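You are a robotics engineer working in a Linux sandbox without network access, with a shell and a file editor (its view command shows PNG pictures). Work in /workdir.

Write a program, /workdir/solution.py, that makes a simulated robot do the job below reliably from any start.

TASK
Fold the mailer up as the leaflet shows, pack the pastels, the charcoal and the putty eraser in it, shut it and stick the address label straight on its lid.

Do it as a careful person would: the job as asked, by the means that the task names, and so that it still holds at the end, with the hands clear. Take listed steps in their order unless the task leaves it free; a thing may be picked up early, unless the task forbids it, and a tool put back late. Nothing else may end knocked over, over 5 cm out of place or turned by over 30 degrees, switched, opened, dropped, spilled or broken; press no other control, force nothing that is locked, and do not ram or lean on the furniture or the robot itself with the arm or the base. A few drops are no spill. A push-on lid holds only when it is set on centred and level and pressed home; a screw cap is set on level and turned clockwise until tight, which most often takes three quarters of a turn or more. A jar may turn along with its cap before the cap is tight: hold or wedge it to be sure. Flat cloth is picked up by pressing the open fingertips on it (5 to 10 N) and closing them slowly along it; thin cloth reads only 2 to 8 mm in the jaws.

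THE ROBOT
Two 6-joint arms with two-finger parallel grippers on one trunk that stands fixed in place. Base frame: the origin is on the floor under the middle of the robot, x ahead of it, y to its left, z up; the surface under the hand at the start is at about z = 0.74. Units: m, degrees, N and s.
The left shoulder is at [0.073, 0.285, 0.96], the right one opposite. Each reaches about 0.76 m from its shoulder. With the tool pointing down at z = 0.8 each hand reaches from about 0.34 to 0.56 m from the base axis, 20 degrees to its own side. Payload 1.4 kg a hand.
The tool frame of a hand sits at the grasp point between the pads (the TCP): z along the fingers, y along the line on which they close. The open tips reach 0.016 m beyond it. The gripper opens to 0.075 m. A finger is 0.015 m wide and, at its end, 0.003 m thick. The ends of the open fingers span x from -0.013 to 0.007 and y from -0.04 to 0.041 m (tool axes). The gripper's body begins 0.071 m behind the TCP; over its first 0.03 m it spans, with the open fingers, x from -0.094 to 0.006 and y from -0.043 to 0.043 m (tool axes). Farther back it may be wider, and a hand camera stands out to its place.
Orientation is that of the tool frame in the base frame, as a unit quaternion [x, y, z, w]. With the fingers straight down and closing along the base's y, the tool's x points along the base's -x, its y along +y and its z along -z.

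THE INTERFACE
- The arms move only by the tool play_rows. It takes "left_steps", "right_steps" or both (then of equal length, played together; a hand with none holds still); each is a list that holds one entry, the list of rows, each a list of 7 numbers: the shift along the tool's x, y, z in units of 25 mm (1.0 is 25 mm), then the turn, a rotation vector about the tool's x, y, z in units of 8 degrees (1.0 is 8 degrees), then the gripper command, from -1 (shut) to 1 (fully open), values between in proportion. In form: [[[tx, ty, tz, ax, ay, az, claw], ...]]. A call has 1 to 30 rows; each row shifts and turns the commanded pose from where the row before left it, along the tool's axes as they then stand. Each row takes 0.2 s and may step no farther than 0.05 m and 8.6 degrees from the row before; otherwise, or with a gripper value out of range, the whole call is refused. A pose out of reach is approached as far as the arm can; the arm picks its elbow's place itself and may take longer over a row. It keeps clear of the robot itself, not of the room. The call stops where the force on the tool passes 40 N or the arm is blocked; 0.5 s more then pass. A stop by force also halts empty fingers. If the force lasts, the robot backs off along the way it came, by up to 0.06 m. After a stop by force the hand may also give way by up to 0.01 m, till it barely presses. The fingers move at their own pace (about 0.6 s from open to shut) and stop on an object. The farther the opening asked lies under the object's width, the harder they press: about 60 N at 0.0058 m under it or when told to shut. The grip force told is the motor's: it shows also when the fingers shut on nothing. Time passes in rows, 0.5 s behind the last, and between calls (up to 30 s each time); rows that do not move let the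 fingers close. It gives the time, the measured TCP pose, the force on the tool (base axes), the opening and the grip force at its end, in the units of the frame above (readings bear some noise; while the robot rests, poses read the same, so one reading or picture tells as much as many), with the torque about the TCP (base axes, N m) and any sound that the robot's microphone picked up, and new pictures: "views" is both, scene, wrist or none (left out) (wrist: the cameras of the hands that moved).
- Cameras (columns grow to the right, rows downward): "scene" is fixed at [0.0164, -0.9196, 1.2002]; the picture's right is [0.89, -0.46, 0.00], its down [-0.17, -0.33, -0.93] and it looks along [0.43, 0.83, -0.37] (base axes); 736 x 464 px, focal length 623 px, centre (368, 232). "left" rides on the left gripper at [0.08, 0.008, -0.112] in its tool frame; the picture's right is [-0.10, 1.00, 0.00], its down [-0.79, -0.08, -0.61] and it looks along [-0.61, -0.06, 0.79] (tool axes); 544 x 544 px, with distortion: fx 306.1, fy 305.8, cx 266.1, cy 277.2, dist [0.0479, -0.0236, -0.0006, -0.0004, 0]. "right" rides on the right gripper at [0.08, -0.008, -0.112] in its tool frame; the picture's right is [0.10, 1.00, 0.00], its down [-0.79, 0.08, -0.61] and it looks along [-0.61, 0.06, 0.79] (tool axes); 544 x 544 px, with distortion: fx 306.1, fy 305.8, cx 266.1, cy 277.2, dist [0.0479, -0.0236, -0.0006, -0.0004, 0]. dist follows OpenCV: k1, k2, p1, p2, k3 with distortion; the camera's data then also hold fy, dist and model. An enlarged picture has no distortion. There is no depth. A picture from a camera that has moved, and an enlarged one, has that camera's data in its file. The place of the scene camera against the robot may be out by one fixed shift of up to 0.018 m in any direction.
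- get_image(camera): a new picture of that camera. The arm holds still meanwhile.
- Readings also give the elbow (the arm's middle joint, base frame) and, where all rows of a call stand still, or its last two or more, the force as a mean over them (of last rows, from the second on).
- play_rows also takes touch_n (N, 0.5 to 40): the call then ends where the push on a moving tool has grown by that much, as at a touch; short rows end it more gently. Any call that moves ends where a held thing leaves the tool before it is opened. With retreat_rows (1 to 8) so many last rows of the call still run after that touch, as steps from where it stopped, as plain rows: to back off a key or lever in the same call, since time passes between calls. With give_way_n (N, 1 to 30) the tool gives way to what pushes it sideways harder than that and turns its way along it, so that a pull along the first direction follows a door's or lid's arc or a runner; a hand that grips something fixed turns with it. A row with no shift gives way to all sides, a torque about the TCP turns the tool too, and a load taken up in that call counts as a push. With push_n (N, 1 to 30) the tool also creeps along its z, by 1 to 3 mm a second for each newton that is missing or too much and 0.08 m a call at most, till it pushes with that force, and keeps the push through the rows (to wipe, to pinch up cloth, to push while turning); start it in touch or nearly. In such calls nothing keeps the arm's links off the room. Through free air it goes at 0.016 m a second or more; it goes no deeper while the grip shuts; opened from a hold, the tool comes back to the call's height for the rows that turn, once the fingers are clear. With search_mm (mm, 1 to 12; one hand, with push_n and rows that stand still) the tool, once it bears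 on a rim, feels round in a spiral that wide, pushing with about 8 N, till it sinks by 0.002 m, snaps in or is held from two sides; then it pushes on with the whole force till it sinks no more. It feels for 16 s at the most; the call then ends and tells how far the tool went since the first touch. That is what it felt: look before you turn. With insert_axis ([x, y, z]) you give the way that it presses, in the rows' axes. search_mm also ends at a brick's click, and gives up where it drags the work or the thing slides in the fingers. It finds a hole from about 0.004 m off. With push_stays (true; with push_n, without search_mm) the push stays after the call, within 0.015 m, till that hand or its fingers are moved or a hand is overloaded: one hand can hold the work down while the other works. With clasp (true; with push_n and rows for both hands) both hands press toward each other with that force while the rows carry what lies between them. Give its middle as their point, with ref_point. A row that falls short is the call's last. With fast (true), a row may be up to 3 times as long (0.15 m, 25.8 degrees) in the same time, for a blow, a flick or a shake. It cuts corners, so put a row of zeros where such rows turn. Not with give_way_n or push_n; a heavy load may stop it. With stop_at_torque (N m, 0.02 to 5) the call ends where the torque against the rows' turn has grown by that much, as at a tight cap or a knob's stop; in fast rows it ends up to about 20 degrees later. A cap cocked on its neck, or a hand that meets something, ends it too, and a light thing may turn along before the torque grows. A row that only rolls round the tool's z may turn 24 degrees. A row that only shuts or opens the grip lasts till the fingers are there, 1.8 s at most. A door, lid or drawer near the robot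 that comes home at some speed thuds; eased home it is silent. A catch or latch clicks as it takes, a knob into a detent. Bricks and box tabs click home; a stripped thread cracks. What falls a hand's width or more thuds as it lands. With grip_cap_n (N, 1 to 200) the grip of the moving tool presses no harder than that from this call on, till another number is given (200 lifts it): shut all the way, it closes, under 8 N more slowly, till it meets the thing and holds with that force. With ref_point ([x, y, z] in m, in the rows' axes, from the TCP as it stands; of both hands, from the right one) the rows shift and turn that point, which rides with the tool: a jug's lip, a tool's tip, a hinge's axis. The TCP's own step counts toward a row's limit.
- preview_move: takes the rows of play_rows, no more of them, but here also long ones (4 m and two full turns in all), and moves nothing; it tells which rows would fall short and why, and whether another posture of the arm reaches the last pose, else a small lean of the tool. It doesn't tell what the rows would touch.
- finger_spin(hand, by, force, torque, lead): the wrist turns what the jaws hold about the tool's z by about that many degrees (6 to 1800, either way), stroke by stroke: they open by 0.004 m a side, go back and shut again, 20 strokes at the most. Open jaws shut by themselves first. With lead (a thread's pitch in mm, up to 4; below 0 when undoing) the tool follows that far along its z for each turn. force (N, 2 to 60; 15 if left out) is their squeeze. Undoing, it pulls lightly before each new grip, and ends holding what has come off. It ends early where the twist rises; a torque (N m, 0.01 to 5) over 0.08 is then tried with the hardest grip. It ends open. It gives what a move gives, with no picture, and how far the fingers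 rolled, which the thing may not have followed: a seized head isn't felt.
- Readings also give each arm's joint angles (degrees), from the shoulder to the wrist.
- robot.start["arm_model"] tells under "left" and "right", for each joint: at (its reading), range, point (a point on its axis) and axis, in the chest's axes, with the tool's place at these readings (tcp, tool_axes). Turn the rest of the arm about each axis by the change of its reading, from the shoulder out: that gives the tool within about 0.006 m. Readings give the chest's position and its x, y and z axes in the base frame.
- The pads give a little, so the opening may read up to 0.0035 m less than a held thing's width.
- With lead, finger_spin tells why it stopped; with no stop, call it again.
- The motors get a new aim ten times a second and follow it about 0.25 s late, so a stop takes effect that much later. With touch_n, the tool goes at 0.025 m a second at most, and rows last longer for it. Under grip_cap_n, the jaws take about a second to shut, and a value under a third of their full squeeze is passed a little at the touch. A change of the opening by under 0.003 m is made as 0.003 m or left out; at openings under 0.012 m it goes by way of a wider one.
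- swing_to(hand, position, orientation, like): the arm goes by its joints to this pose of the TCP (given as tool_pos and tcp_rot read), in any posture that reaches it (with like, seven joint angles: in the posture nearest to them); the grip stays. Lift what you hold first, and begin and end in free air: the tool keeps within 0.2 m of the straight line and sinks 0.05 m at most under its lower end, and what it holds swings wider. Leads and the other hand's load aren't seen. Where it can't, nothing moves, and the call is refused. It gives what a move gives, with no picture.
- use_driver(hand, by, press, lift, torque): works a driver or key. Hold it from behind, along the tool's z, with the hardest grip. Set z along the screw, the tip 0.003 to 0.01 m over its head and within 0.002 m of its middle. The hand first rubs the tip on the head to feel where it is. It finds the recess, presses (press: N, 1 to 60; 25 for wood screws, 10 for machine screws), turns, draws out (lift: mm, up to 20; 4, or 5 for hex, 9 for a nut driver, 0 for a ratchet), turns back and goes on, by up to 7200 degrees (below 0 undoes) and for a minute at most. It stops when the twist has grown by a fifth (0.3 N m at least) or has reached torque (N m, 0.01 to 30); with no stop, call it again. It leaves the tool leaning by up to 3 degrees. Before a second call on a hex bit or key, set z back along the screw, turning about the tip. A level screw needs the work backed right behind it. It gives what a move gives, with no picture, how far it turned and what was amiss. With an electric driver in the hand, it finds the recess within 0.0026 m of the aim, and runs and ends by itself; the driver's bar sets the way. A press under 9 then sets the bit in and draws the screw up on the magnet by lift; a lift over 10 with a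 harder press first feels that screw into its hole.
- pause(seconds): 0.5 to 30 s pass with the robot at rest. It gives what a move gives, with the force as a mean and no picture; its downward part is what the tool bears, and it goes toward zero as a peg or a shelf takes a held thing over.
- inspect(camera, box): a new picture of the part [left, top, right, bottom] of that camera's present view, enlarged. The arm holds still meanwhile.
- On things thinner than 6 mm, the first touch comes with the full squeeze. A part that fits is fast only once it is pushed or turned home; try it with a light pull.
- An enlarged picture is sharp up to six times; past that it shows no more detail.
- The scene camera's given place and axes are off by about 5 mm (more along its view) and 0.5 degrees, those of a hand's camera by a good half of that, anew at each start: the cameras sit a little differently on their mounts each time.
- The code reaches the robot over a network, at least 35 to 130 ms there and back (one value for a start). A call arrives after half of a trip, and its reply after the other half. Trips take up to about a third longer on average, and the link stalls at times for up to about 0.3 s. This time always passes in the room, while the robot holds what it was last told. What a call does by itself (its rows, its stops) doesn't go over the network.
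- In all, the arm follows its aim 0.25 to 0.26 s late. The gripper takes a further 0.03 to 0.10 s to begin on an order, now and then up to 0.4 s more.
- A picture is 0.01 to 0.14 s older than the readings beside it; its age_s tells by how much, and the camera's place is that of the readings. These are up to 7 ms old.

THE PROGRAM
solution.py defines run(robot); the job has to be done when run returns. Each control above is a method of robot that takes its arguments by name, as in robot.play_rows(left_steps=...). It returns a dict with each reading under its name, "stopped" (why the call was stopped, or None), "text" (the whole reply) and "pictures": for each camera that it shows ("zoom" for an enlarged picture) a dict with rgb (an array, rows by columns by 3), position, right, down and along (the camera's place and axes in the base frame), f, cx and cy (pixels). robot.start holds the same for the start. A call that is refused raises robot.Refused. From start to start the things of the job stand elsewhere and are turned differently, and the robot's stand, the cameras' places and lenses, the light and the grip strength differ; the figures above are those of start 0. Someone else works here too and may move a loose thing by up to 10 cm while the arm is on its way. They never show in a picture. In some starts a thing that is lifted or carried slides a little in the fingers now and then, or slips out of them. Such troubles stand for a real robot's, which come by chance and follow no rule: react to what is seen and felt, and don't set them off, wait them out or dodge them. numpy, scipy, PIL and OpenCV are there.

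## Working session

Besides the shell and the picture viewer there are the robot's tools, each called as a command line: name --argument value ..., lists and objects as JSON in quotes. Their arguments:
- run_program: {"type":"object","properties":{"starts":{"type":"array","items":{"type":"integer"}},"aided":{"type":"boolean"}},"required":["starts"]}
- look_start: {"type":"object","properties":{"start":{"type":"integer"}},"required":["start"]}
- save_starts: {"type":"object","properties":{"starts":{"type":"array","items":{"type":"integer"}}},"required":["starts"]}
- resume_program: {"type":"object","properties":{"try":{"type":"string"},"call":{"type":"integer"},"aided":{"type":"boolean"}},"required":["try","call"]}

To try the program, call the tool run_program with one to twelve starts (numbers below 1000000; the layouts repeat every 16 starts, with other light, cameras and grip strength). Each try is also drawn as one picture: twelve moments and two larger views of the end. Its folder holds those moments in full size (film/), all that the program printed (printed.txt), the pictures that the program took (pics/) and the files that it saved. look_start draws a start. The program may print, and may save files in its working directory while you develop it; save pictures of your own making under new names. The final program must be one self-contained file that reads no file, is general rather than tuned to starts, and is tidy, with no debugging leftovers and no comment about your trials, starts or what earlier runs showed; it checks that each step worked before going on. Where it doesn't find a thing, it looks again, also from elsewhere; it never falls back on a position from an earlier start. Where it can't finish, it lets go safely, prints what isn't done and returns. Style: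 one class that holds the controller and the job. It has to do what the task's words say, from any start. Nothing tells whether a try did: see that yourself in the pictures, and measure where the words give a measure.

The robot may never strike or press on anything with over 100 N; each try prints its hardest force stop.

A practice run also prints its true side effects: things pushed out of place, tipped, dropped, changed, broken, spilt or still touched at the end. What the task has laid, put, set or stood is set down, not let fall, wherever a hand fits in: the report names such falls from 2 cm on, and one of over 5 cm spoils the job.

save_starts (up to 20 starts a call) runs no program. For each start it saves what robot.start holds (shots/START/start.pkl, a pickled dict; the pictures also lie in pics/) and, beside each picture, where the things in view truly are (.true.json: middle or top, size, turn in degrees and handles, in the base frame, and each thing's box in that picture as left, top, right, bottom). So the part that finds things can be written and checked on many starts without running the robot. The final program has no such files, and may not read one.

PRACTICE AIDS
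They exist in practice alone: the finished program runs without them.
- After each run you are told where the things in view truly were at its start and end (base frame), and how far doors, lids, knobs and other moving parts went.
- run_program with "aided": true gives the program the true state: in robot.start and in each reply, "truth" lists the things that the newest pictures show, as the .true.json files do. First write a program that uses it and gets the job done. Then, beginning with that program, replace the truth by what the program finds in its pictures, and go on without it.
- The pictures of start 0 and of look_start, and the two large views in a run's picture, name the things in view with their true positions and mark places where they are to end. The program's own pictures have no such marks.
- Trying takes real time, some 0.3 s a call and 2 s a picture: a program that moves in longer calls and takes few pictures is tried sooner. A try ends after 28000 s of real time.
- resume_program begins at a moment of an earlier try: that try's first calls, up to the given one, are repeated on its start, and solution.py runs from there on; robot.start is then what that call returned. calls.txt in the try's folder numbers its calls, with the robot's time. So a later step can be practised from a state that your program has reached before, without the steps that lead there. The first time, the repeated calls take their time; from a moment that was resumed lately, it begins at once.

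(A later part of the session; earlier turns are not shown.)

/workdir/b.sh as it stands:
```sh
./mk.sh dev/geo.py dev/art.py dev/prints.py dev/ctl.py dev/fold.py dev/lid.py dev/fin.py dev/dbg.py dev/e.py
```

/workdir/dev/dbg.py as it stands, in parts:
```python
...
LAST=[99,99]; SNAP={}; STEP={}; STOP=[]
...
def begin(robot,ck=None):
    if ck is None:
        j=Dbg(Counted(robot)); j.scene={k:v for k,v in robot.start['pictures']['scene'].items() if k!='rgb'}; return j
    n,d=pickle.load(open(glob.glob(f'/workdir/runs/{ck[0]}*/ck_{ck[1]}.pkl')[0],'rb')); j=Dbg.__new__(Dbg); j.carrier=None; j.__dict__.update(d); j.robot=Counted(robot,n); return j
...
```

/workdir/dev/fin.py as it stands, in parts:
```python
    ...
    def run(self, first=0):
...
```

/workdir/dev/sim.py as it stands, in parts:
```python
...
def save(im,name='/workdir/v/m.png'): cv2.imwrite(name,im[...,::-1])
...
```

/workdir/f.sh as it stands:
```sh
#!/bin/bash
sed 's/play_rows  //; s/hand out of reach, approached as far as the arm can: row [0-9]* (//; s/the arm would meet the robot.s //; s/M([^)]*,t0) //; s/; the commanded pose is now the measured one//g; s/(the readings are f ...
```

```bash
cd /workdir && cp -r dev bak/dev_078 && ls runs/078_start2/pics | tail -8 && awk '/===== 12/,0' runs/078_start2/log.txt | ./f.sh 230 | tail -60
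```

```text
603_left.json
603_left.png
612_right.json
612_right.png
680_right.json
680_right.png
681_right.json
681_right.png
===== 12 fold the tuck flap call 454 t 1009.1 01:41:56
458 pinched l p -46.4,-62.5,44.0 d 1,3,3 F 0,1,2 g2 
460 clamped l p -46.8,-64.8,40.8 d -22,-5,-12 F -2,-3,27 g2 fearL=90
463 pinched r p 14.8,93.9,198.2 d -0,6,6 F -2,5,3 g2 front=90 lid=-20 tuck=32
464 carried r p 15.3,93.8,172.7 d 6,-8,-35 F -3,1,8 g2 back=90 lid=-31 tuck=111
465 bent r p 15.3,93.6,172.8 d 6,-7,-35 F -2,2,8 g2 
466 carried r p 14.9,41.1,196.0 d 0,-0,0 F -1,5,0 g2 M(0.378,-0.022,0.742,-88.0,t1) back=91 lid=-6 tuck=74
471 SEE r 0.89/242 mv 1.6,-0.8,0.9 err 7,11,-0 lid=-13(-16) tuck=66
===== 13 fold the right wing call 471 t 1067.7 01:43:51
473 SEE r 0.89/237 mv -0.1,0.4,0.1 err 7,12,-0 lid=-13(-16)
477 squeezed r p 59.3,44.6,126.5 d -7,-3,8 F 8,1,0 g22 M(0.385,-0.017,0.742,-85.0,t1) lid=3 tuck=62 wingR=150
479 free r p 163.2,48.3,148.1 d -0,-2,-1 F -3,-5,0 g52 lid=-1 wingR=86
482 SEE r 0.83/235 mv -1.8,1.1,1.1 err 7,9,-1 lid=3(-1) wingR=89(86)
===== 14 fold the left wing call 482 t 1115.2 01:45:43
489 pinched r p 44.2,-61.6,47.8 d 1,2,-0 F 1,0,0 g3 front=90 innerL=90 tuck=64
491 clamped r p 46.9,-60.1,45.1 d 17,-12,-10 F -0,-0,21 g3 M(0.382,-0.013,0.742,-88.0,t1) 
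493 SEE l 0.77/213 mv -2.6,-3.5,0.6 err 10,4,-1 lid=8(-1) topL=86(89)
   # 496 play_rows stopped in row 22 (left hand): the held thing left the tool stopped in row 22 (left hand): the held thing left the tool
498 squeezed l p -58.4,46.6,128.0 d 1,0,1 F -3,-0,-1 g22 M(0.388,-0.019,0.743,-91.0,t2) lid=4 tuck=66 wingL=149
500 free l p -161.8,50.9,145.9 d -1,-5,1 F 0,-4,0 g52 front=89 lid=-2 wingL=89
503 SEE l 0.77/210 mv 4.9,3.0,-0.9 err 11,3,-2 lid=4(-2) wingR=91(86) topL=86(89) wingL=83(89)
===== 15 shut the lid call 503 t 1181.9 01:48:07
509 SEE r 0.67/282 mv -5.6,3.3,0.3 err 4,7,-1 lid=-4 tuck=66(62) wingR=89(86)
512 lowered r p -5.0,-17.8,178.8 d 0,0,2 F -4,4,1 g0 front=89 lid=19 tuck=75
515 backed l p 6.1,41.5,122.7 d -0,-5,2 F 3,8,0 g0 lid=18 tuck=76
516 tuck42 l p 6.8,34.1,99.6 d -2,-2,-3 F 0,2,3 g0 lid=42 tuck=83 wingR=88
516 tuck r p -3.4,-55.1,136.4 d 0,2,0 F -1,0,4 g0 
517 tuck43 l p 7.0,31.2,96.3 d -9,-23,-7 F 0,6,6 g0 lid=44 tuck=119
517 tuck r p 1.9,-37.7,119.7 d 3,9,7 F 2,-3,2 g0 
518 tuck66 l p 6.8,25.6,85.1 d -11,-13,-8 F -1,4,9 g0 lid=67 tuck=126
518 tuck r p 4.8,-42.7,82.6 d -4,9,14 F 0,-3,2 g0 
519 tuck68 l p 7.6,27.3,86.6 d -6,-4,-4 F 2,3,4 g0 tuck=113
519 tuck r p 3.2,-51.0,80.4 d -3,4,6 F 0,-2,3 g0 
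520 tucked l p 6.4,26.8,81.8 d -11,-1,-9 F 1,1,8 g0 lid=74 tuck=102 wingR=89
523 down r p 4.1,-39.4,70.9 d -4,-1,-2 F 3,-1,6 g0 lid=91 tuck=88
524 home r p 7.5,-41.7,66.7 d 23,-29,-24 F -1,-2,19 g0 
528 SEE r 0.70/310 mv 1.4,-3.0,0.9 err 5,8,-1 lid=86(92)
===== 16 lay the label on the lid call 528 t 1234.7 01:49:12
530 SEE r 0.83/209 mv 3.2,0.2,0.2 err 8,8,-1 topL=86(89)
540 SEE r 0.75/302 mv 0.2,0.6,0.4 err 4,12,-1 
542 SEE r 0.63/284 mv -0.7,-2.7,-0.3 err 4,9,-1 topL=86(89)
543 SIGHT label -0.12 452,44,-137 true 348,280,815,-90,0
545 SIGHT label 0.93 362,274,-91 true 348,280,815,-90,0
554 slip [-9.936 10.916] 3.931434335949082
556 laid l p 17.2,-37.7,95.3 d -1,2,2 F -2,0,2 g0 
===== 17 press the label on call 563 t 1297.9 01:50:34
573 dab r p 41.6,42.6,73.8 d -1,1,7 F 0,0,-2 g0 
582 dab r p 39.1,24.5,75.8 d 1,0,4 F 2,-1,-2 g0 
591 dab r p 39.5,4.9,75.2 d 1,0,5 F -1,0,-1 g0 
600 dab r p 37.6,-12.7,76.4 d 1,-1,3 F 5,-2,-1 g0 
609 dab r p 37.4,-32.4,75.6 d 1,-0,4 F -1,1,-1 g0 
618 dab r p 40.8,-52.9,75.1 d -1,2,4 F -3,2,-1 g0 
621 SEE r 0.60/293 mv -2.6,-0.5,0.2 err -0,8,-1 topL=86(89)
622 SIGHT label 0.72 382,30,-101 true 376,35,813,-101,2
622 on lid [14.009 -3.   ] 0.49999999999999684
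```

```bash
cd /workdir && python3 - <<'E'
from PIL import Image
im=Image.open('runs/078_start2/pics/681_right.png'); print(im.size)
im.resize((1088,1088),Image.LANCZOS).save('v/m.png')
E
```

```text
(544, 544)
```

View /workdir/v/m.png

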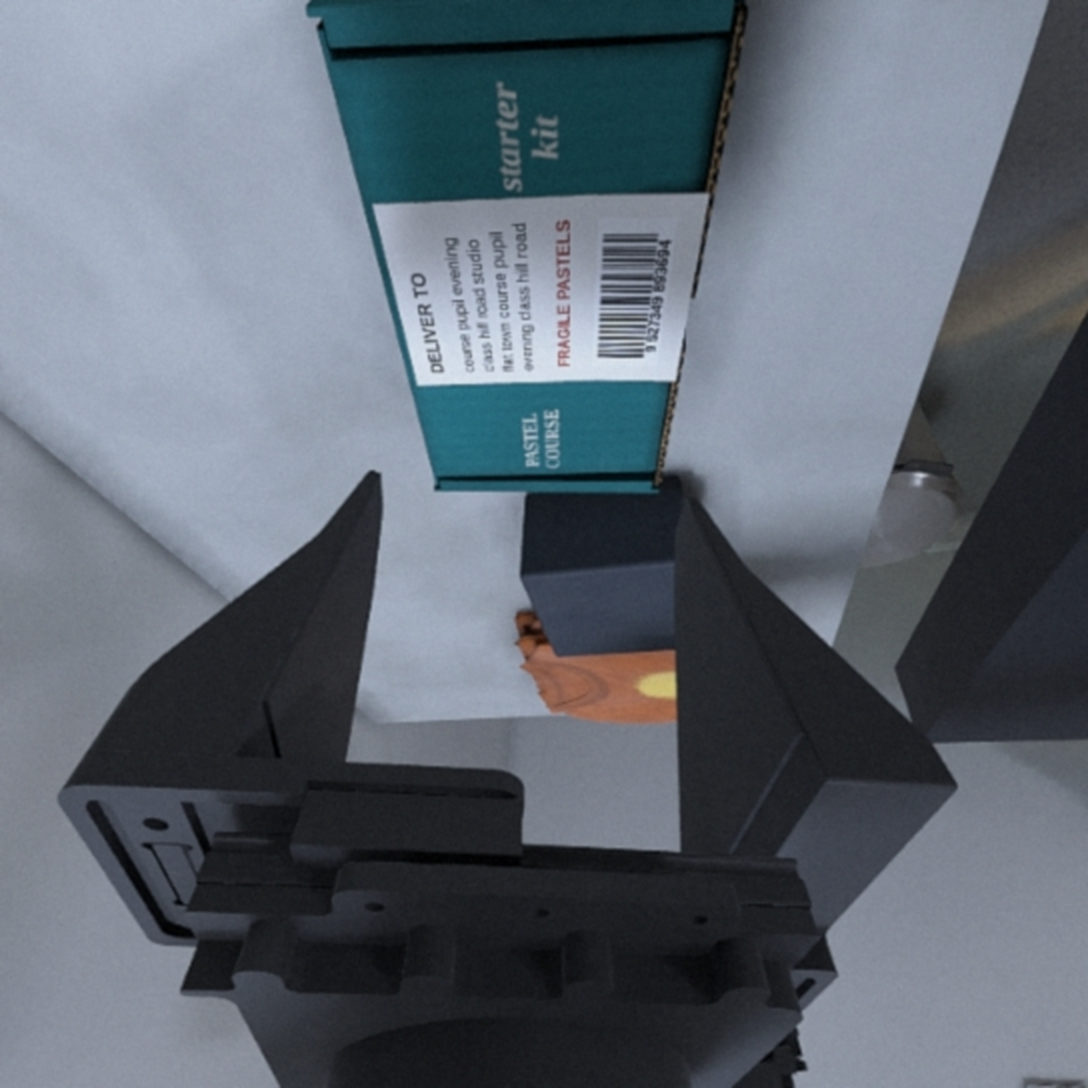

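```bash
cd /workdir && cat > dev/e.py <<'E'
def exp(robot):
    LAST[:]=99,4
    begin(robot).run()
E
./b.sh; nproc
```

```text
built
2
```

run_program --starts '[0,1,3,5,7,10,13,14]' --aided true

```text
start 0: the program ran to its end; ended at 350 s after 167 calls; force stops 4, the hardest at 53 N; side effects: none; picture: runs/079_start0/film.png
truly, at the start (base frame, m): mailer middle [0.307, -0.049, 0.741], turned -68.0 degrees; pastels middle [0.428, -0.384, 0.757], turned -81.0 degrees; mailer inside top [0.311, -0.048, 0.743], turned -68.0 degrees; charcoal middle [0.354, -0.392, 0.756], turned -87.0 degrees; putty eraser middle [0.291, -0.409, 0.756], turned -76.0 degrees; label middle [0.348, 0.33, 0.815], turned -90.0 degrees; mailer left outer wall middle [0.257, 0.075, 0.741], turned to -0.0 degrees (shut 90.0, open 0.0); mailer right inner wall middle [0.386, -0.245, 0.741], turned to 0.0 degrees (shut 90.0, open 0.0); mailer front wall middle [0.22, -0.084, 0.741], turned to 0.0 degrees (shut 90.0, open 0.0); picking board middle [0.364, -0.391, 0.744], turned -84.0 degrees; mailer left front ear middle [0.175, 0.029, 0.741], turned to -0.0 degrees (shut 90.0, open 0.0); mailer right wall top middle [0.371, -0.21, 0.741], turned to 0.0 degrees (shut 90.0, open 0.0); mailer back wall middle [0.395, -0.014, 0.741], turned to -0.0 degrees (shut 90.0, open 0.0); mailer left wall top middle [0.243, 0.111, 0.741], turned to 0.0 degrees (shut 90.0, open 0.0); mailer right front ear middle [0.266, -0.197, 0.741], turned to -0.0 degrees (shut 90.0, open 0.0); mailer left back ear middle [0.348, 0.098, 0.741], turned to 0.0 degrees (shut 90.0, open 0.0)
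truly, at the end (base frame, m): mailer middle [0.434, -0.031, 0.742], turned -78.0 degrees; pastels middle [0.428, -0.384, 0.757], turned -81.0 degrees; mailer inside top [0.438, -0.03, 0.743], turned -78.0 degrees; charcoal middle [0.354, -0.392, 0.756], turned -87.0 degrees; putty eraser middle [0.291, -0.409, 0.756], turned -76.0 degrees; label middle [0.348, 0.33, 0.815], turned -90.0 degrees; mailer right front ear middle [0.396, -0.162, 0.775], turned to -2.1 degrees (shut 90.0, open 0.0); label feeder middle [0.374, 0.33, 0.777], turned -90.0 degrees; mailer right wall top middle [0.468, -0.2, 0.742], turned to 0.0 degrees (shut 90.0, open 0.0); mailer right outer wall middle [0.461, -0.162, 0.742], turned to 0.1 degrees (shut 90.0, open 0.0); mailer right inner wall middle [0.476, -0.237, 0.742], turned to 0.0 degrees (shut 90.0, open 0.0); mailer front wall middle [0.372, -0.043, 0.777], turned to 83.5 degrees (shut 90.0, open 0.0); mailer right back ear middle [0.549, -0.131, 0.742], turned to 0.1 degrees (shut 90.0, open 0.0); picking board middle [0.364, -0.391, 0.744], turned -84.0 degrees; folded orange t-shirt middle [0.372, 0.535, 0.771], turned -89.0 degrees; mailer left inner wall middle [0.391, 0.176, 0.742], turned to -0.0 degrees (shut 90.0, open 0.0)
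truly, parts that move: mailer left outer wall turns from 90 (shut) to 0 (open) degrees: -0 at the start, -0 to 0.3 on the way, 0 at the end; mailer right inner wall turns from 90 (shut) to 0 (open) degrees: 0 at the start, 0 to 0 on the way, 0 at the end; mailer front wall turns from 90 (shut) to 0 (open) degrees: 0 at the start, 0 to 142.4 on the way, 83.5 at the end; mailer left front ear turns from 90 (shut) to 0 (open) degrees: -0 at the start, -15.6 to -0 on the way, -2.3 at the end; mailer right wall top turns from 90 (shut) to 0 (open) degrees: 0 at the start, 0 to 0.1 on the way, 0 at the end; mailer back wall turns from 90 (shut) to 0 (open) degrees: -0 at the start, -0 to 0.7 on the way, 0 at the end; mailer left wall top turns from 90 (shut) to 0 (open) degrees: 0 at the start, 0 to 0.1 on the way, 0.1 at the end; mailer right front ear turns from 90 (shut) to 0 (open) degrees: -0 at the start, -15.6 to -0 on the way, -2.1 at the end
Trouble: stopped in row 5 (right hand): the force on the tool passed its limit at 40 N (the readings are from after the stop); the commanded pose is now the measured one
Trouble: stopped in row 18 (right hand): the force on the tool passed its limit at 42 N (the readings are from after the stop); the commanded pose is now the measured one
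Trouble: stopped in row 10 (right hand): the force on the tool passed its limit at 53 N (the readings are from after the stop); the commanded pose is now the measured one
Trouble: stopped in row 7 (left hand): the force on the tool passed its limit at 44 N (the readings are from after the stop); the commanded pose is now the measured one
Not done: fold up the front wall; fold in one front ear; fold in the other front ear; fold up the back wall; roll in one side; roll in the other side; set the mailer ready; pack the charcoal; pack the pastels; pack the putty eraser; fold the tuck flap; fold the right wing; fold the left wing; shut the lid; lay the label on the lid; press the label on

start 1: the program ran to its end; ended at 575 s after 583 calls; force stops 0; side effects: kit mailer front is still touched; picture: runs/079_start1/film.png
truly, at the start (base frame, m): mailer middle [0.401, 0.117, 0.741], turned -88.0 degrees; pastels middle [0.435, -0.28, 0.757], turned -111.0 degrees; mailer inside top [0.405, 0.117, 0.743], turned -88.0 degrees; charcoal middle [0.366, -0.25, 0.756], turned -117.0 degrees; putty eraser middle [0.304, -0.233, 0.756], turned -106.0 degrees; label middle [0.348, 0.48, 0.815], turned -90.0 degrees; mailer right inner wall middle [0.409, -0.094, 0.741], turned to 0.0 degrees (shut 90.0, open 0.0); mailer right front ear middle [0.313, -0.007, 0.741], turned to -0.0 degrees (shut 90.0, open 0.0); mailer right wall top middle [0.408, -0.055, 0.741], turned to 0.0 degrees (shut 90.0, open 0.0); mailer front wall middle [0.307, 0.114, 0.741], turned to 0.0 degrees (shut 90.0, open 0.0); mailer right outer wall middle [0.406, -0.017, 0.741], turned to -0.0 degrees (shut 90.0, open 0.0); mailer left front ear middle [0.304, 0.235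, 0.741], turned to -0.0 degrees (shut 90.0, open 0.0); picking board middle [0.376, -0.254, 0.744], turned -114.0 degrees; mailer left outer wall middle [0.396, 0.251, 0.741], turned to -0.0 degrees (shut 90.0, open 0.0); mailer left wall top middle [0.395, 0.29, 0.741], turned to 0.0 degrees (shut 90.0, open 0.0); mailer right back ear middle [0.499, -0.001, 0.741], turned to 0.0 degrees (shut 90.0, open 0.0)
truly, at the end (base frame, m): mailer middle [0.36, 0.14, 0.742], turned -90.0 degrees; pastels middle [0.435, -0.28, 0.757], turned -111.0 degrees; mailer inside top [0.364, 0.14, 0.743], turned -90.0 degrees; charcoal middle [0.366, -0.25, 0.756], turned -117.0 degrees; putty eraser middle [0.304, -0.233, 0.756], turned -106.0 degrees; label middle [0.348, 0.48, 0.815], turned -90.0 degrees; mailer front wall middle [0.265, 0.139, 0.742], turned to 0.4 degrees (shut 90.0, open 0.0); mailer left front ear middle [0.266, 0.261, 0.742], turned to 0.0 degrees (shut 90.0, open 0.0); mailer left outer wall middle [0.359, 0.274, 0.742], turned to 0.0 degrees (shut 90.0, open 0.0); mailer right front ear middle [0.267, 0.018, 0.742], turned to 0.0 degrees (shut 90.0, open 0.0); mailer left wall top middle [0.359, 0.313, 0.742], turned to 0.1 degrees (shut 90.0, open 0.0); mailer back wall middle [0.454, 0.14, 0.742], turned to -0.0 degrees (shut 90.0, open 0.0); mailer left inner wall middle [0.359, 0.351, 0.742], turned to -0.0 degrees (shut 90.0, open 0.0); mailer right outer wall middle [0.36, 0.006, 0.742], turned to -0.0 degrees (shut 90.0, open 0.0); mailer left back ear middle [0.452, 0.261, 0.742], turned to -0.0 degrees (shut 90.0, open 0.0); mailer right wall top middle [0.36, -0.033, 0.742], turned to 0.1 degrees (shut 90.0, open 0.0)
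truly, parts that move: mailer right inner wall turns from 90 (shut) to 0 (open) degrees: 0 at the start, 0 to 0 on the way, 0 at the end; mailer right front ear turns from 90 (shut) to 0 (open) degrees: -0 at the start, -0 to -0 on the way, 0 at the end; mailer right wall top turns from 90 (shut) to 0 (open) degrees: 0 at the start, 0 to 0.1 on the way, 0.1 at the end; mailer front wall turns from 90 (shut) to 0 (open) degrees: 0 at the start, 0 to 6.2 on the way, 0.4 at the end; mailer right outer wall turns from 90 (shut) to 0 (open) degrees: -0 at the start, -0 to -0 on the way, -0 at the end; mailer left front ear turns from 90 (shut) to 0 (open) degrees: -0 at the start, -0 to -0 on the way, 0 at the end; mailer left outer wall turns from 90 (shut) to 0 (open) degrees: -0 at the start, -0 to -0 on the way, 0 at the end; mailer left wall top turns from 90 (shut) to 0 (open) degrees: 0 at the start, 0 to 0.1 on the way, 0.1 at the end

start 3: the program ran to its end; ended at 1266 s after 565 calls; force stops 0; side effects: none; picture: runs/079_start3/film.png
truly, at the start (base frame, m): mailer middle [0.345, 0.098, 0.741], turned -106.0 degrees; pastels middle [0.501, -0.347, 0.757], turned -96.0 degrees; mailer inside top [0.349, 0.097, 0.743], turned -106.0 degrees; charcoal middle [0.427, -0.336, 0.756], turned -102.0 degrees; putty eraser middle [0.362, -0.336, 0.756], turned -91.0 degrees; label middle [0.398, 0.43, 0.815], turned -90.0 degrees; mailer front wall middle [0.255, 0.124, 0.741], turned to 0.0 degrees (shut 90.0, open 0.0); mailer right front ear middle [0.222, 0.007, 0.741], turned to -0.0 degrees (shut 90.0, open 0.0); mailer right outer wall middle [0.308, -0.031, 0.741], turned to -0.0 degrees (shut 90.0, open 0.0); mailer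 left front ear middle [0.29, 0.24, 0.741], turned to -0.0 degrees (shut 90.0, open 0.0); mailer right wall top middle [0.297, -0.068, 0.741], turned to 0.0 degrees (shut 90.0, open 0.0); mailer left outer wall middle [0.383, 0.226, 0.741], turned to -0.0 degrees (shut 90.0, open 0.0); mailer back wall middle [0.436, 0.071, 0.741], turned to -0.0 degrees (shut 90.0, open 0.0); mailer right back ear middle [0.401, -0.045, 0.741], turned to 0.0 degrees (shut 90.0, open 0.0); mailer right inner wall middle [0.286, -0.105, 0.741], turned to 0.0 degrees (shut 90.0, open 0.0); picking board middle [0.437, -0.337, 0.744], turned -99.0 degrees
truly, at the end (base frame, m): label middle [0.383, 0.036, 0.813], turned -104.0 degrees; label feeder middle [0.424, 0.43, 0.777], turned -90.0 degrees; picking board middle [0.437, -0.337, 0.744], turned -99.0 degrees; mailer left wall top middle [0.41, 0.13, 0.813], turned to 87.0 degrees (shut 90.0, open 0.0); mailer left outer wall middle [0.411, 0.133, 0.777], turned to 89.6 degrees (shut 90.0, open 0.0); mailer left inner wall middle [0.409, 0.126, 0.778], turned to 92.4 degrees (shut 90.0, open 0.0); mailer right wall top middle [0.365, -0.055, 0.813], turned to 88.7 degrees (shut 90.0, open 0.0); mailer front wall middle [0.33, 0.051, 0.777], turned to 89.4 degrees (shut 90.0, open 0.0); mailer right outer wall middle [0.364, -0.059, 0.777], turned to 89.6 degrees (shut 90.0, open 0.0); mailer lid middle [0.388, 0.037, 0.81], turned to 91.5 degrees (shut 90.0, open 0.0); mailer right lid wing middle [0.368, -0.048, 0.784], turned to 89.2 degrees (shut 90.0, open 0.0); folded orange t-shirt middle [0.422, 0.635, 0.771], turned -89.0 degrees; folded orange t-shirt middle [0.431, 0.628, 0.75], turned -91.0 degrees; mailer back wall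 middle [0.444, 0.024, 0.777], turned to 90.8 degrees (shut 90.0, open 0.0); mailer leaflet middle [0.684, -0.277, 0.873], turned -91.0 degrees
truly, parts that move: mailer front wall turns from 90 (shut) to 0 (open) degrees: 0 at the start, 0 to 154.4 on the way, 89.4 at the end; mailer right front ear turns from 90 (shut) to 0 (open) degrees: -0 at the start, -56.2 to 137.2 on the way, 89.5 at the end; mailer right outer wall turns from 90 (shut) to 0 (open) degrees: -0 at the start, -0 to 90.2 on the way, 89.6 at the end; mailer left front ear turns from 90 (shut) to 0 (open) degrees: -0 at the start, -56.2 to 144.4 on the way, 89.5 at the end; mailer right wall top turns from 90 (shut) to 0 (open) degrees: 0 at the start, -0.4 to 99.1 on the way, 88.7 at the end; mailer left outer wall turns from 90 (shut) to 0 (open) degrees: -0 at the start, -0.2 to 90.3 on the way, 89.6 at the end; mailer back wall turns from 90 (shut) to 0 (open) degrees: -0 at the start, -0 to 144.2 on the way, 90.8 at the end; mailer right back ear turns from 90 (shut) to 0 (open) degrees: 0 at the start, -18.4 to 139.9 on the way, 89.5 at the end
The mailer is folded, packed, shut and labelled.

start 5: the program ran to its end; ended at 491 s after 538 calls; force stops 0; side effects: kit mailer right side is still touched; picture: runs/079_start5/film.png
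truly, at the start (base frame, m): mailer middle [0.252, 0.032, 0.741], turned -72.0 degrees; pastels middle [0.391, -0.285, 0.757], turned -67.0 degrees; mailer inside top [0.256, 0.033, 0.743], turned -72.0 degrees; charcoal middle [0.32, -0.311, 0.756], turned -73.0 degrees; putty eraser middle [0.263, -0.342, 0.756], turned -62.0 degrees; label middle [0.298, 0.38, 0.815], turned -90.0 degrees; mailer back wall middle [0.342, 0.062, 0.741], turned to -0.0 degrees (shut 90.0, open 0.0); picking board middle [0.329, -0.307, 0.744], turned -70.0 degrees; mailer left back ear middle [0.302, 0.177, 0.741], turned to 0.0 degrees (shut 90.0, open 0.0); mailer lid middle [0.43, 0.091, 0.741], turned to -0.0 degrees (shut 90.0, open 0.0); mailer leaflet middle [0.579, -0.335, 0.873], turned -90.0 degrees; mailer right back ear middle [0.378, -0.054, 0.741], turned to 0.0 degrees (shut 90.0, open 0.0); mailer left outer wall middle [0.21, 0.159, 0.741], turned to -0.0 degrees (shut 90.0, open 0.0); mailer left lid wing middle [0.394, 0.199, 0.741], turned to 0.0 degrees (shut 90.0, open 0.0); mailer right inner wall middle [0.318, -0.168, 0.741], turned to 0.0 degrees (shut 90.0, open 0.0); mailer right lid wing middle [0.465, -0.017, 0.741], turned to 0.0 degrees (shut 90.0, open 0.0)
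truly, at the end (base frame, m): mailer middle [0.247, 0.027, 0.742], turned -71.0 degrees; pastels middle [0.391, -0.285, 0.757], turned -67.0 degrees; mailer inside top [0.251, 0.028, 0.743], turned -71.0 degrees; charcoal middle [0.32, -0.311, 0.756], turned -73.0 degrees; putty eraser middle [0.263, -0.342, 0.756], turned -62.0 degrees; label middle [0.298, 0.38, 0.815], turned -90.0 degrees; mailer right outer wall middle [0.291, -0.1, 0.741], turned to -0.0 degrees (shut 90.0, open 0.0); mailer left outer wall middle [0.203, 0.153, 0.742], turned to -0.0 degrees (shut 90.0, open 0.0); mailer right back ear middle [0.375, -0.057, 0.742], turned to 0.0 degrees (shut 90.0, open 0.0); mailer left back ear middle [0.295, 0.172, 0.742], turned to -0.0 degrees (shut 90.0, open 0.0); mailer right wall top middle [0.304, -0.136, 0.741], turned to 0.4 degrees (shut 90.0, open 0.0); mailer left wall top middle [0.19, 0.19, 0.742], turned to -0.0 degrees (shut 90.0, open 0.0); mailer right inner wall middle [0.317, -0.173, 0.742], turned to -0.0 degrees (shut 90.0, open 0.0); mailer left inner wall middle [0.178, 0.226, 0.742], turned to 0.0 degrees (shut 90.0, open 0.0); mailer right front ear middle [0.199, -0.119, 0.742], turned to -0.0 degrees (shut 90.0, open 0.0); mailer right lid wing middle [0.462, -0.019, 0.741], turned to 0.0 degrees (shut 90.0, open 0.0)
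truly, parts that move: mailer back wall turns from 90 (shut) to 0 (open) degrees: -0 at the start, -0 to -0 on the way, -0 at the end; mailer left back ear turns from 90 (shut) to 0 (open) degrees: 0 at the start, 0 to 0 on the way, -0 at the end; mailer lid turns from 90 (shut) to 0 (open) degrees: -0 at the start, -0 to -0 on the way, 0 at the end; mailer right back ear turns from 90 (shut) to 0 (open) degrees: 0 at the start, 0 to 0 on the way, 0 at the end; mailer left outer wall turns from 90 (shut) to 0 (open) degrees: -0 at the start, -0 to -0 on the way, -0 at the end; mailer left lid wing turns from 90 (shut) to 0 (open) degrees: 0 at the start, 0 to 0 on the way, 0 at the end; mailer right inner wall turns from 90 (shut) to 0 (open) degrees: 0 at the start, 0 to 0 on the way, -0 at the end; mailer right lid wing turns from 90 (shut) to 0 (open) degrees: 0 at the start, 0 to 0 on the way, 0 at the end
Trouble: an arm fell short of its aim

start 7: the program ran to its end; ended at 1287 s after 558 calls; force stops 0; side effects: none; picture: runs/079_start7/film.png
truly, at the start (base frame, m): mailer middle [0.454, -0.063, 0.741], turned -57.0 degrees; pastels middle [0.541, -0.469, 0.757], turned -108.0 degrees; mailer inside top [0.458, -0.061, 0.743], turned -57.0 degrees; charcoal middle [0.471, -0.442, 0.756], turned -114.0 degrees; putty eraser middle [0.408, -0.429, 0.756], turned -103.0 degrees; label middle [0.448, 0.33, 0.815], turned -90.0 degrees; picking board middle [0.48, -0.446, 0.744], turned -111.0 degrees; label feeder middle [0.474, 0.33, 0.777], turned -90.0 degrees; mailer right front ear middle [0.442, -0.215, 0.741], turned to -0.0 degrees (shut 90.0, open 0.0); folded orange t-shirt middle [0.472, 0.535, 0.771], turned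 -89.0 degrees; folded orange t-shirt middle [0.481, 0.528, 0.75], turned -91.0 degrees; mailer right inner wall middle [0.569, -0.24, 0.741], turned to 0.0 degrees (shut 90.0, open 0.0); mailer right wall top middle [0.548, -0.208, 0.741], turned to 0.0 degrees (shut 90.0, open 0.0); mailer front wall middle [0.375, -0.114, 0.741], turned to 0.0 degrees (shut 90.0, open 0.0); mailer right outer wall middle [0.527, -0.175, 0.741], turned to -0.0 degrees (shut 90.0, open 0.0); mailer left inner wall middle [0.34, 0.115, 0.741], turned to 0.0 degrees (shut 90.0, open 0.0)
truly, at the end (base frame, m): label middle [0.387, 0.033, 0.813], turned -100.0 degrees; label feeder middle [0.474, 0.33, 0.777], turned -90.0 degrees; mailer left wall top middle [0.408, 0.139, 0.813], turned to 89.1 degrees (shut 90.0, open 0.0); mailer left outer wall middle [0.409, 0.143, 0.777], turned to 89.6 degrees (shut 90.0, open 0.0); mailer left lid wing middle [0.408, 0.131, 0.784], turned to 89.2 degrees (shut 90.0, open 0.0); mailer left inner wall middle [0.408, 0.136, 0.778], turned to 90.3 degrees (shut 90.0, open 0.0); picking board middle [0.48, -0.446, 0.744], turned -111.0 degrees; folded orange t-shirt middle [0.472, 0.535, 0.771], turned -89.0 degrees; mailer right wall top middle [0.376, -0.048, 0.813], turned to 80.0 degrees (shut 90.0, open 0.0); folded orange t-shirt middle [0.481, 0.528, 0.75], turned -91.0 degrees; mailer lid middle [0.393, 0.046, 0.81], turned to 91.3 degrees (shut 90.0, open 0.0); mailer front wall middle [0.334, 0.055, 0.777], turned to 89.4 degrees (shut 90.0, open 0.0); mailer right outer wall middle [0.376, -0.052, 0.777], turned to 89.7 degrees (shut 90.0, open 0.0); mailer right lid wing middle [0.379, -0.041, 0.784], turned to 89.2 degrees (shut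 90.0, open 0.0); mailer back wall middle [0.45, 0.036, 0.777], turned to 91.0 degrees (shut 90.0, open 0.0); mailer leaflet middle [0.729, -0.385, 0.873], turned -90.0 degrees
truly, parts that move: mailer right front ear turns from 90 (shut) to 0 (open) degrees: -0 at the start, -50 to 134.9 on the way, 89.5 at the end; mailer right inner wall turns from 90 (shut) to 0 (open) degrees: 0 at the start, 0 to 111.9 on the way, 99.3 at the end; mailer right wall top turns from 90 (shut) to 0 (open) degrees: 0 at the start, -1.1 to 80.9 on the way, 80 at the end; mailer front wall turns from 90 (shut) to 0 (open) degrees: 0 at the start, 0 to 152.6 on the way, 89.4 at the end; mailer right outer wall turns from 90 (shut) to 0 (open) degrees: -0 at the start, -0 to 90 on the way, 89.7 at the end; mailer left inner wall turns from 90 (shut) to 0 (open) degrees: 0 at the start, 0 to 106.6 on the way, 90.3 at the end; mailer left wall top turns from 90 (shut) to 0 (open) degrees: 0 at the start, -0.6 to 99.4 on the way, 89.1 at the end; mailer left outer wall turns from 90 (shut) to 0 (open) degrees: -0 at the start, -0 to 90.3 on the way, 89.6 at the end
The mailer is folded, packed, shut and labelled.

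start 10: the program ran to its end; ended at 353 s after 165 calls; force stops 4, the hardest at 47 N; side effects: none; picture: runs/079_start10/film.png
truly, at the start (base frame, m): mailer middle [0.3, 0.011, 0.741], turned -95.0 degrees; pastels middle [0.39, -0.435, 0.757], turned -91.0 degrees; mailer inside top [0.304, 0.011, 0.743], turned -95.0 degrees; charcoal middle [0.315, -0.43, 0.756], turned -97.0 degrees; putty eraser middle [0.251, -0.436, 0.756], turned -86.0 degrees; label middle [0.298, 0.33, 0.815], turned -90.0 degrees; mailer front wall middle [0.206, 0.019, 0.741], turned to 0.0 degrees (shut 90.0, open 0.0); mailer back wall middle [0.394, 0.003, 0.741], turned to -0.0 degrees (shut 90.0, open 0.0); mailer left outer wall middle [0.311, 0.145, 0.741], turned to -0.0 degrees (shut 90.0, open 0.0); mailer left front ear middle [0.217, 0.14, 0.741], turned to -0.0 degrees (shut 90.0, open 0.0); mailer right inner wall middle [0.283, -0.199, 0.741], turned to 0.0 degrees (shut 90.0, open 0.0); mailer right front ear middle [0.197, -0.102, 0.741], turned to -0.0 degrees (shut 90.0, open 0.0); mailer right outer wall middle [0.289, -0.123, 0.741], turned to -0.0 degrees (shut 90.0, open 0.0); mailer left wall top middle [0.314, 0.183, 0.741], turned to 0.0 degrees (shut 90.0, open 0.0); mailer left back ear middle [0.403, 0.124, 0.741], turned to 0.0 degrees (shut 90.0, open 0.0); mailer right wall top middle [0.286, -0.161, 0.741], turned to 0.0 degrees (shut 90.0, open 0.0)
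truly, at the end (base frame, m): mailer middle [0.389, -0.014, 0.742], turned -89.0 degrees; pastels middle [0.39, -0.435, 0.757], turned -91.0 degrees; mailer inside top [0.393, -0.014, 0.743], turned -89.0 degrees; charcoal middle [0.315, -0.43, 0.756], turned -97.0 degrees; putty eraser middle [0.251, -0.436, 0.756], turned -86.0 degrees; label middle [0.298, 0.33, 0.815], turned -90.0 degrees; mailer right front ear middle [0.344, -0.134, 0.775], turned to 22.4 degrees (shut 90.0, open 0.0); label feeder middle [0.324, 0.33, 0.777], turned -90.0 degrees; mailer right wall top middle [0.393, -0.187, 0.742], turned to 1.2 degrees (shut 90.0, open 0.0); mailer right outer wall middle [0.392, -0.148, 0.741], turned to -0.0 degrees (shut 90.0, open 0.0); mailer right inner wall middle [0.394, -0.225, 0.742], turned to -0.0 degrees (shut 90.0, open 0.0); mailer front wall middle [0.331, -0.015, 0.777], turned to 91.8 degrees (shut 90.0, open 0.0); mailer right back ear middle [0.485, -0.133, 0.742], turned to 0.0 degrees (shut 90.0, open 0.0); mailer left inner wall middle [0.385, 0.197, 0.742], turned to -0.0 degrees (shut 90.0, open 0.0); folded orange t-shirt middle [0.322, 0.535, 0.771], turned -89.0 degrees; folded orange t-shirt middle [0.331, 0.528, 0.75], turned -91.0 degrees
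truly, parts that move: mailer front wall turns from 90 (shut) to 0 (open) degrees: 0 at the start, 0 to 153.2 on the way, 91.8 at the end; mailer back wall turns from 90 (shut) to 0 (open) degrees: -0 at the start, -0.1 to -0 on the way, -0 at the end; mailer left outer wall turns from 90 (shut) to 0 (open) degrees: -0 at the start, -0 to 0.6 on the way, 0.4 at the end; mailer left front ear turns from 90 (shut) to 0 (open) degrees: -0 at the start, -52.1 to -0 on the way, -28.3 at the end; mailer right inner wall turns from 90 (shut) to 0 (open) degrees: 0 at the start, 0 to 0 on the way, -0 at the end; mailer right front ear turns from 90 (shut) to 0 (open) degrees: -0 at the start, -52.1 to 48.4 on the way, 22.4 at the end; mailer right outer wall turns from 90 (shut) to 0 (open) degrees: -0 at the start, -2.1 to -0 on the way, -0 at the end; mailer left wall top turns from 90 (shut) to 0 (open) degrees: 0 at the start, 0 to 0.1 on the way, 0.1 at the end
Trouble: stopped in row 15 (right hand): the force on the tool passed its limit at 47 N (the readings are from after the stop); the commanded pose is now the measured one
Trouble: stopped in row 7 (right hand): the force on the tool passed its limit at 46 N (the readings are from after the stop); the commanded pose is now the measured one
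Trouble: stopped in row 6 (right hand): the force on the tool passed its limit at 44 N (the readings are from after the stop); the commanded pose is now the measured one
Trouble: stopped in row 10 (right hand): the force on the tool passed its limit at 47 N (the readings are from after the stop); the commanded pose is now the measured one
Not done: fold in one front ear; fold in the other front ear; fold up the back wall; roll in one side; roll in the other side; set the mailer ready; pack the charcoal; pack the pastels; pack the putty eraser; fold the tuck flap; fold the right wing; fold the left wing; shut the lid; lay the label on the lid; press the label on

start 13: the program ran to its end; ended at 1291 s after 580 calls; force stops 0; side effects: none; picture: runs/079_start13/film.png
truly, at the start (base frame, m): mailer middle [0.376, 0.023, 0.741], turned -99.0 degrees; pastels middle [0.502, -0.299, 0.757], turned -73.0 degrees; mailer inside top [0.38, 0.023, 0.743], turned -99.0 degrees; charcoal middle [0.429, -0.317, 0.756], turned -79.0 degrees; putty eraser middle [0.369, -0.342, 0.756], turned -68.0 degrees; label middle [0.398, 0.38, 0.815], turned -90.0 degrees; mailer front wall middle [0.283, 0.038, 0.741], turned to 0.0 degrees (shut 90.0, open 0.0); mailer right inner wall middle [0.343, -0.185, 0.741], turned to 0.0 degrees (shut 90.0, open 0.0); mailer right wall top middle [0.349, -0.147, 0.741], turned to 0.0 degrees (shut 90.0, open 0.0); mailer left front ear middle [0.303, 0.158, 0.741], turned to -0.0 degrees (shut 90.0, open 0.0); mailer right outer wall middle [0.355, -0.109, 0.741], turned to -0.0 degrees (shut 90.0, open 0.0); mailer right front ear middle [0.265, -0.082, 0.741], turned to -0.0 degrees (shut 90.0, open 0.0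); picking board middle [0.439, -0.315, 0.744], turned -76.0 degrees; mailer left outer wall middle [0.397, 0.156, 0.741], turned to -0.0 degrees (shut 90.0, open 0.0); mailer right back ear middle [0.449, -0.111, 0.741], turned to 0.0 degrees (shut 90.0, open 0.0); mailer left wall top middle [0.403, 0.194, 0.741], turned to 0.0 degrees (shut 90.0, open 0.0)
truly, at the end (base frame, m): mailer middle [0.382, 0.043, 0.741], turned -102.0 degrees; label middle [0.376, 0.039, 0.813], turned -103.0 degrees; label feeder middle [0.424, 0.38, 0.777], turned -90.0 degrees; picking board middle [0.439, -0.315, 0.744], turned -76.0 degrees; mailer left wall top middle [0.402, 0.136, 0.813], turned to 87.5 degrees (shut 90.0, open 0.0); mailer left outer wall middle [0.402, 0.14, 0.777], turned to 89.6 degrees (shut 90.0, open 0.0); mailer left lid wing middle [0.401, 0.128, 0.784], turned to 89.2 degrees (shut 90.0, open 0.0); mailer right wall top middle [0.362, -0.05, 0.813], turned to 86.7 degrees (shut 90.0, open 0.0); folded orange t-shirt middle [0.422, 0.585, 0.771], turned -89.0 degrees; mailer lid middle [0.382, 0.043, 0.81], turned to 91.4 degrees (shut 90.0, open 0.0); folded orange t-shirt middle [0.431, 0.578, 0.75], turned -91.0 degrees; mailer front wall middle [0.324, 0.056, 0.777], turned to 89.4 degrees (shut 90.0, open 0.0); mailer right outer wall middle [0.361, -0.053, 0.777], turned to 89.6 degrees (shut 90.0, open 0.0); mailer right inner wall middle [0.363, -0.046, 0.778], turned to 92.7 degrees (shut 90.0, open 0.0); mailer right lid wing middle [0.365, -0.043, 0.784], turned to 89.2 degrees (shut 90.0, open 0.0); mailer back wall middle [0.439, 0.031, 0.777], turned to 90.9 degrees (shut 90.0, open 0.0)
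truly, parts that move: mailer front wall turns from 90 (shut) to 0 (open) degrees: 0 at the start, 0 to 151.1 on the way, 89.4 at the end; mailer right inner wall turns from 90 (shut) to 0 (open) degrees: 0 at the start, 0 to 107.5 on the way, 92.7 at the end; mailer right wall top turns from 90 (shut) to 0 (open) degrees: 0 at the start, -1.2 to 99.3 on the way, 86.7 at the end; mailer left front ear turns from 90 (shut) to 0 (open) degrees: -0 at the start, -44.7 to 141.9 on the way, 89.5 at the end; mailer right outer wall turns from 90 (shut) to 0 (open) degrees: -0 at the start, -0 to 90.2 on the way, 89.6 at the end; mailer right front ear turns from 90 (shut) to 0 (open) degrees: -0 at the start, -44.7 to 133.3 on the way, 89.5 at the end; mailer left outer wall turns from 90 (shut) to 0 (open) degrees: -0 at the start, -0 to 90.3 on the way, 89.6 at the end; mailer right back ear turns from 90 (shut) to 0 (open) degrees: 0 at the start, -20.1 to 136.5 on the way, 89.5 at the end
The mailer is folded, packed, shut and labelled.

start 14: the program ran to its end; ended at 1347 s after 549 calls; force stops 0; side effects: none; picture: runs/079_start14/film.png
truly, at the start (base frame, m): mailer middle [0.439, 0.079, 0.741], turned -71.0 degrees; pastels middle [0.515, -0.298, 0.757], turned -102.0 degrees; mailer inside top [0.443, 0.08, 0.743], turned -71.0 degrees; charcoal middle [0.442, -0.278, 0.756], turned -108.0 degrees; putty eraser middle [0.378, -0.271, 0.756], turned -97.0 degrees; label middle [0.448, 0.43, 0.815], turned -90.0 degrees; picking board middle [0.452, -0.281, 0.744], turned -105.0 degrees; mailer left front ear middle [0.311, 0.162, 0.741], turned to -0.0 degrees (shut 90.0, open 0.0); mailer right front ear middle [0.391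, -0.067, 0.741], turned to -0.0 degrees (shut 90.0, open 0.0); mailer front wall middle [0.35, 0.047, 0.741], turned to 0.0 degrees (shut 90.0, open 0.0); mailer left outer wall middle [0.395, 0.205, 0.741], turned to -0.0 degrees (shut 90.0, open 0.0); mailer right inner wall middle [0.509, -0.12, 0.741], turned to 0.0 degrees (shut 90.0, open 0.0); mailer left wall top middle [0.382, 0.242, 0.741], turned to 0.0 degrees (shut 90.0, open 0.0); mailer right wall top middle [0.496, -0.084, 0.741], turned to 0.0 degrees (shut 90.0, open 0.0); mailer left inner wall middle [0.369, 0.278, 0.741], turned to 0.0 degrees (shut 90.0, open 0.0); mailer right outer wall middle [0.483, -0.048, 0.741], turned to -0.0 degrees (shut 90.0, open 0.0)
truly, at the end (base frame, m): mailer middle [0.373, -0.017, 0.741], turned -62.0 degrees; pastels middle [0.354, 0.002, 0.752], turned -64.0 degrees; mailer inside top [0.377, -0.015, 0.743], turned -62.0 degrees; charcoal middle [0.409, 0.003, 0.751], turned -62.0 degrees; putty eraser middle [0.39, -0.068, 0.751], turned 27.0 degrees; label middle [0.448, 0.43, 0.815], turned -90.0 degrees; mailer right lid wing middle [0.41, -0.097, 0.823], turned to 88.6 degrees (shut 90.0, open 0.0); mailer right wall top middle [0.418, -0.101, 0.813], turned to 89.6 degrees (shut 90.0, open 0.0); mailer tuck flap middle [0.315, -0.047, 0.864], turned to 60.3 degrees (shut 90.0, open 0.0); mailer right outer wall middle [0.419, -0.104, 0.777], turned to 89.6 degrees (shut 90.0, open 0.0); mailer right inner wall middle [0.416, -0.098, 0.778], turned to 89.8 degrees (shut 90.0, open 0.0); mailer lid middle [0.383, -0.012, 0.845], turned to 54.2 degrees (shut 90.0, open 0.0); mailer front wall middle [0.322, -0.044, 0.777], turned to 91.0 degrees (shut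 90.0, open 0.0); picking board middle [0.452, -0.282, 0.744], turned -105.0 degrees; mailer back wall middle [0.425, 0.01, 0.777], turned to 91.1 degrees (shut 90.0, open 0.0); label feeder middle [0.474, 0.43, 0.777], turned -90.0 degrees
truly, parts that move: mailer left front ear turns from 90 (shut) to 0 (open) degrees: -0 at the start, -55.2 to 143.8 on the way, 89.5 at the end; mailer right front ear turns from 90 (shut) to 0 (open) degrees: -0 at the start, -55.2 to 135.5 on the way, 89.5 at the end; mailer front wall turns from 90 (shut) to 0 (open) degrees: 0 at the start, -0.1 to 154.1 on the way, 91 at the end; mailer left outer wall turns from 90 (shut) to 0 (open) degrees: -0 at the start, -0 to 90 on the way, 89.6 at the end; mailer right inner wall turns from 90 (shut) to 0 (open) degrees: 0 at the start, 0 to 105.2 on the way, 89.8 at the end; mailer left wall top turns from 90 (shut) to 0 (open) degrees: 0 at the start, -0.8 to 95.8 on the way, 88.1 at the end; mailer right wall top turns from 90 (shut) to 0 (open) degrees: 0 at the start, -0.7 to 99.4 on the way, 89.6 at the end; mailer left inner wall turns from 90 (shut) to 0 (open) degrees: 0 at the start, 0 to 107.4 on the way, 91.3 at the end
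Trouble: the lid doesn't stay shut
Trouble: the lid doesn't stay shut
Trouble: the lid doesn't stay shut
Trouble: the lid doesn't stay shut
Not done: shut the lid; lay the label on the lid; press the label on
```

```bash
cd /workdir; for s in 0 1 3 5 7 10 13 14; do echo "--- $s"; grep -E 'TROUBLE|EXC' runs/079_start$s/log.txt | cut -c1-150; grep '=====' runs/079_start$s/log.txt | tail -1; done
```

```text
--- 0
113 TROUBLE stopped in row 5 (right hand): the force on the tool passed its limit at 40 N (the readings are from after the stop); the commanded pose i
130 TROUBLE stopped in row 18 (right hand): the force on the tool passed its limit at 42 N (the readings are from after the stop); the commanded pose 
147 TROUBLE stopped in row 10 (right hand): the force on the tool passed its limit at 53 N (the readings are from after the stop); the commanded pose 
160 TROUBLE stopped in row 7 (left hand): the force on the tool passed its limit at 44 N (the readings are from after the stop); the commanded pose is
===== 2 fold up the front wall call 55 t 110.4 01:54:57
--- 1
EXC RecursionError('maximum recursion depth exceeded') ['exp:1965', 'run:1845', 'attempt:1812', 'tried:1803', 'front_wall:1248', 'pry:1061', 'turning:
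===== 2 fold up the front wall call 44 t 89.9 01:54:37
--- 3
===== 17 press the label on call 505 t 1198.7 02:23:18
--- 5
35 TROUBLE an arm fell short of its aim ['square_up:1237', 'slide_home:1030', 'drag:1014', 'move:805', 'go_on:816']
EXC RecursionError('maximum recursion depth exceeded') ['exp:1965', 'run:1845', 'attempt:1812', 'tried:1803', 'square_up:1237', 'slide_home:1030', 'dr
===== 1 lay the blank square call 26 t 66.2 01:53:56
--- 7
===== 17 press the label on call 498 t 1214.8 02:23:02
--- 10
110 TROUBLE stopped in row 15 (right hand): the force on the tool passed its limit at 47 N (the readings are from after the stop); the commanded pose 
123 TROUBLE stopped in row 7 (right hand): the force on the tool passed its limit at 46 N (the readings are from after the stop); the commanded pose i
136 TROUBLE stopped in row 6 (right hand): the force on the tool passed its limit at 44 N (the readings are from after the stop); the commanded pose i
156 TROUBLE stopped in row 10 (right hand): the force on the tool passed its limit at 47 N (the readings are from after the stop); the commanded pose 
===== 3 fold in one front ear call 99 t 224.6 01:57:12
--- 13
===== 17 press the label on call 520 t 1222.3 02:24:02
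--- 14
471 TROUBLE the lid doesn't stay shut ['shut:1606', 'require:693']
496 TROUBLE the lid doesn't stay shut ['shut:1606', 'require:693']
521 TROUBLE the lid doesn't stay shut ['shut:1606', 'require:693']
546 TROUBLE the lid doesn't stay shut ['shut:1606', 'require:693']
===== 15 shut the lid call 446 t 1113.5 02:21:38
```

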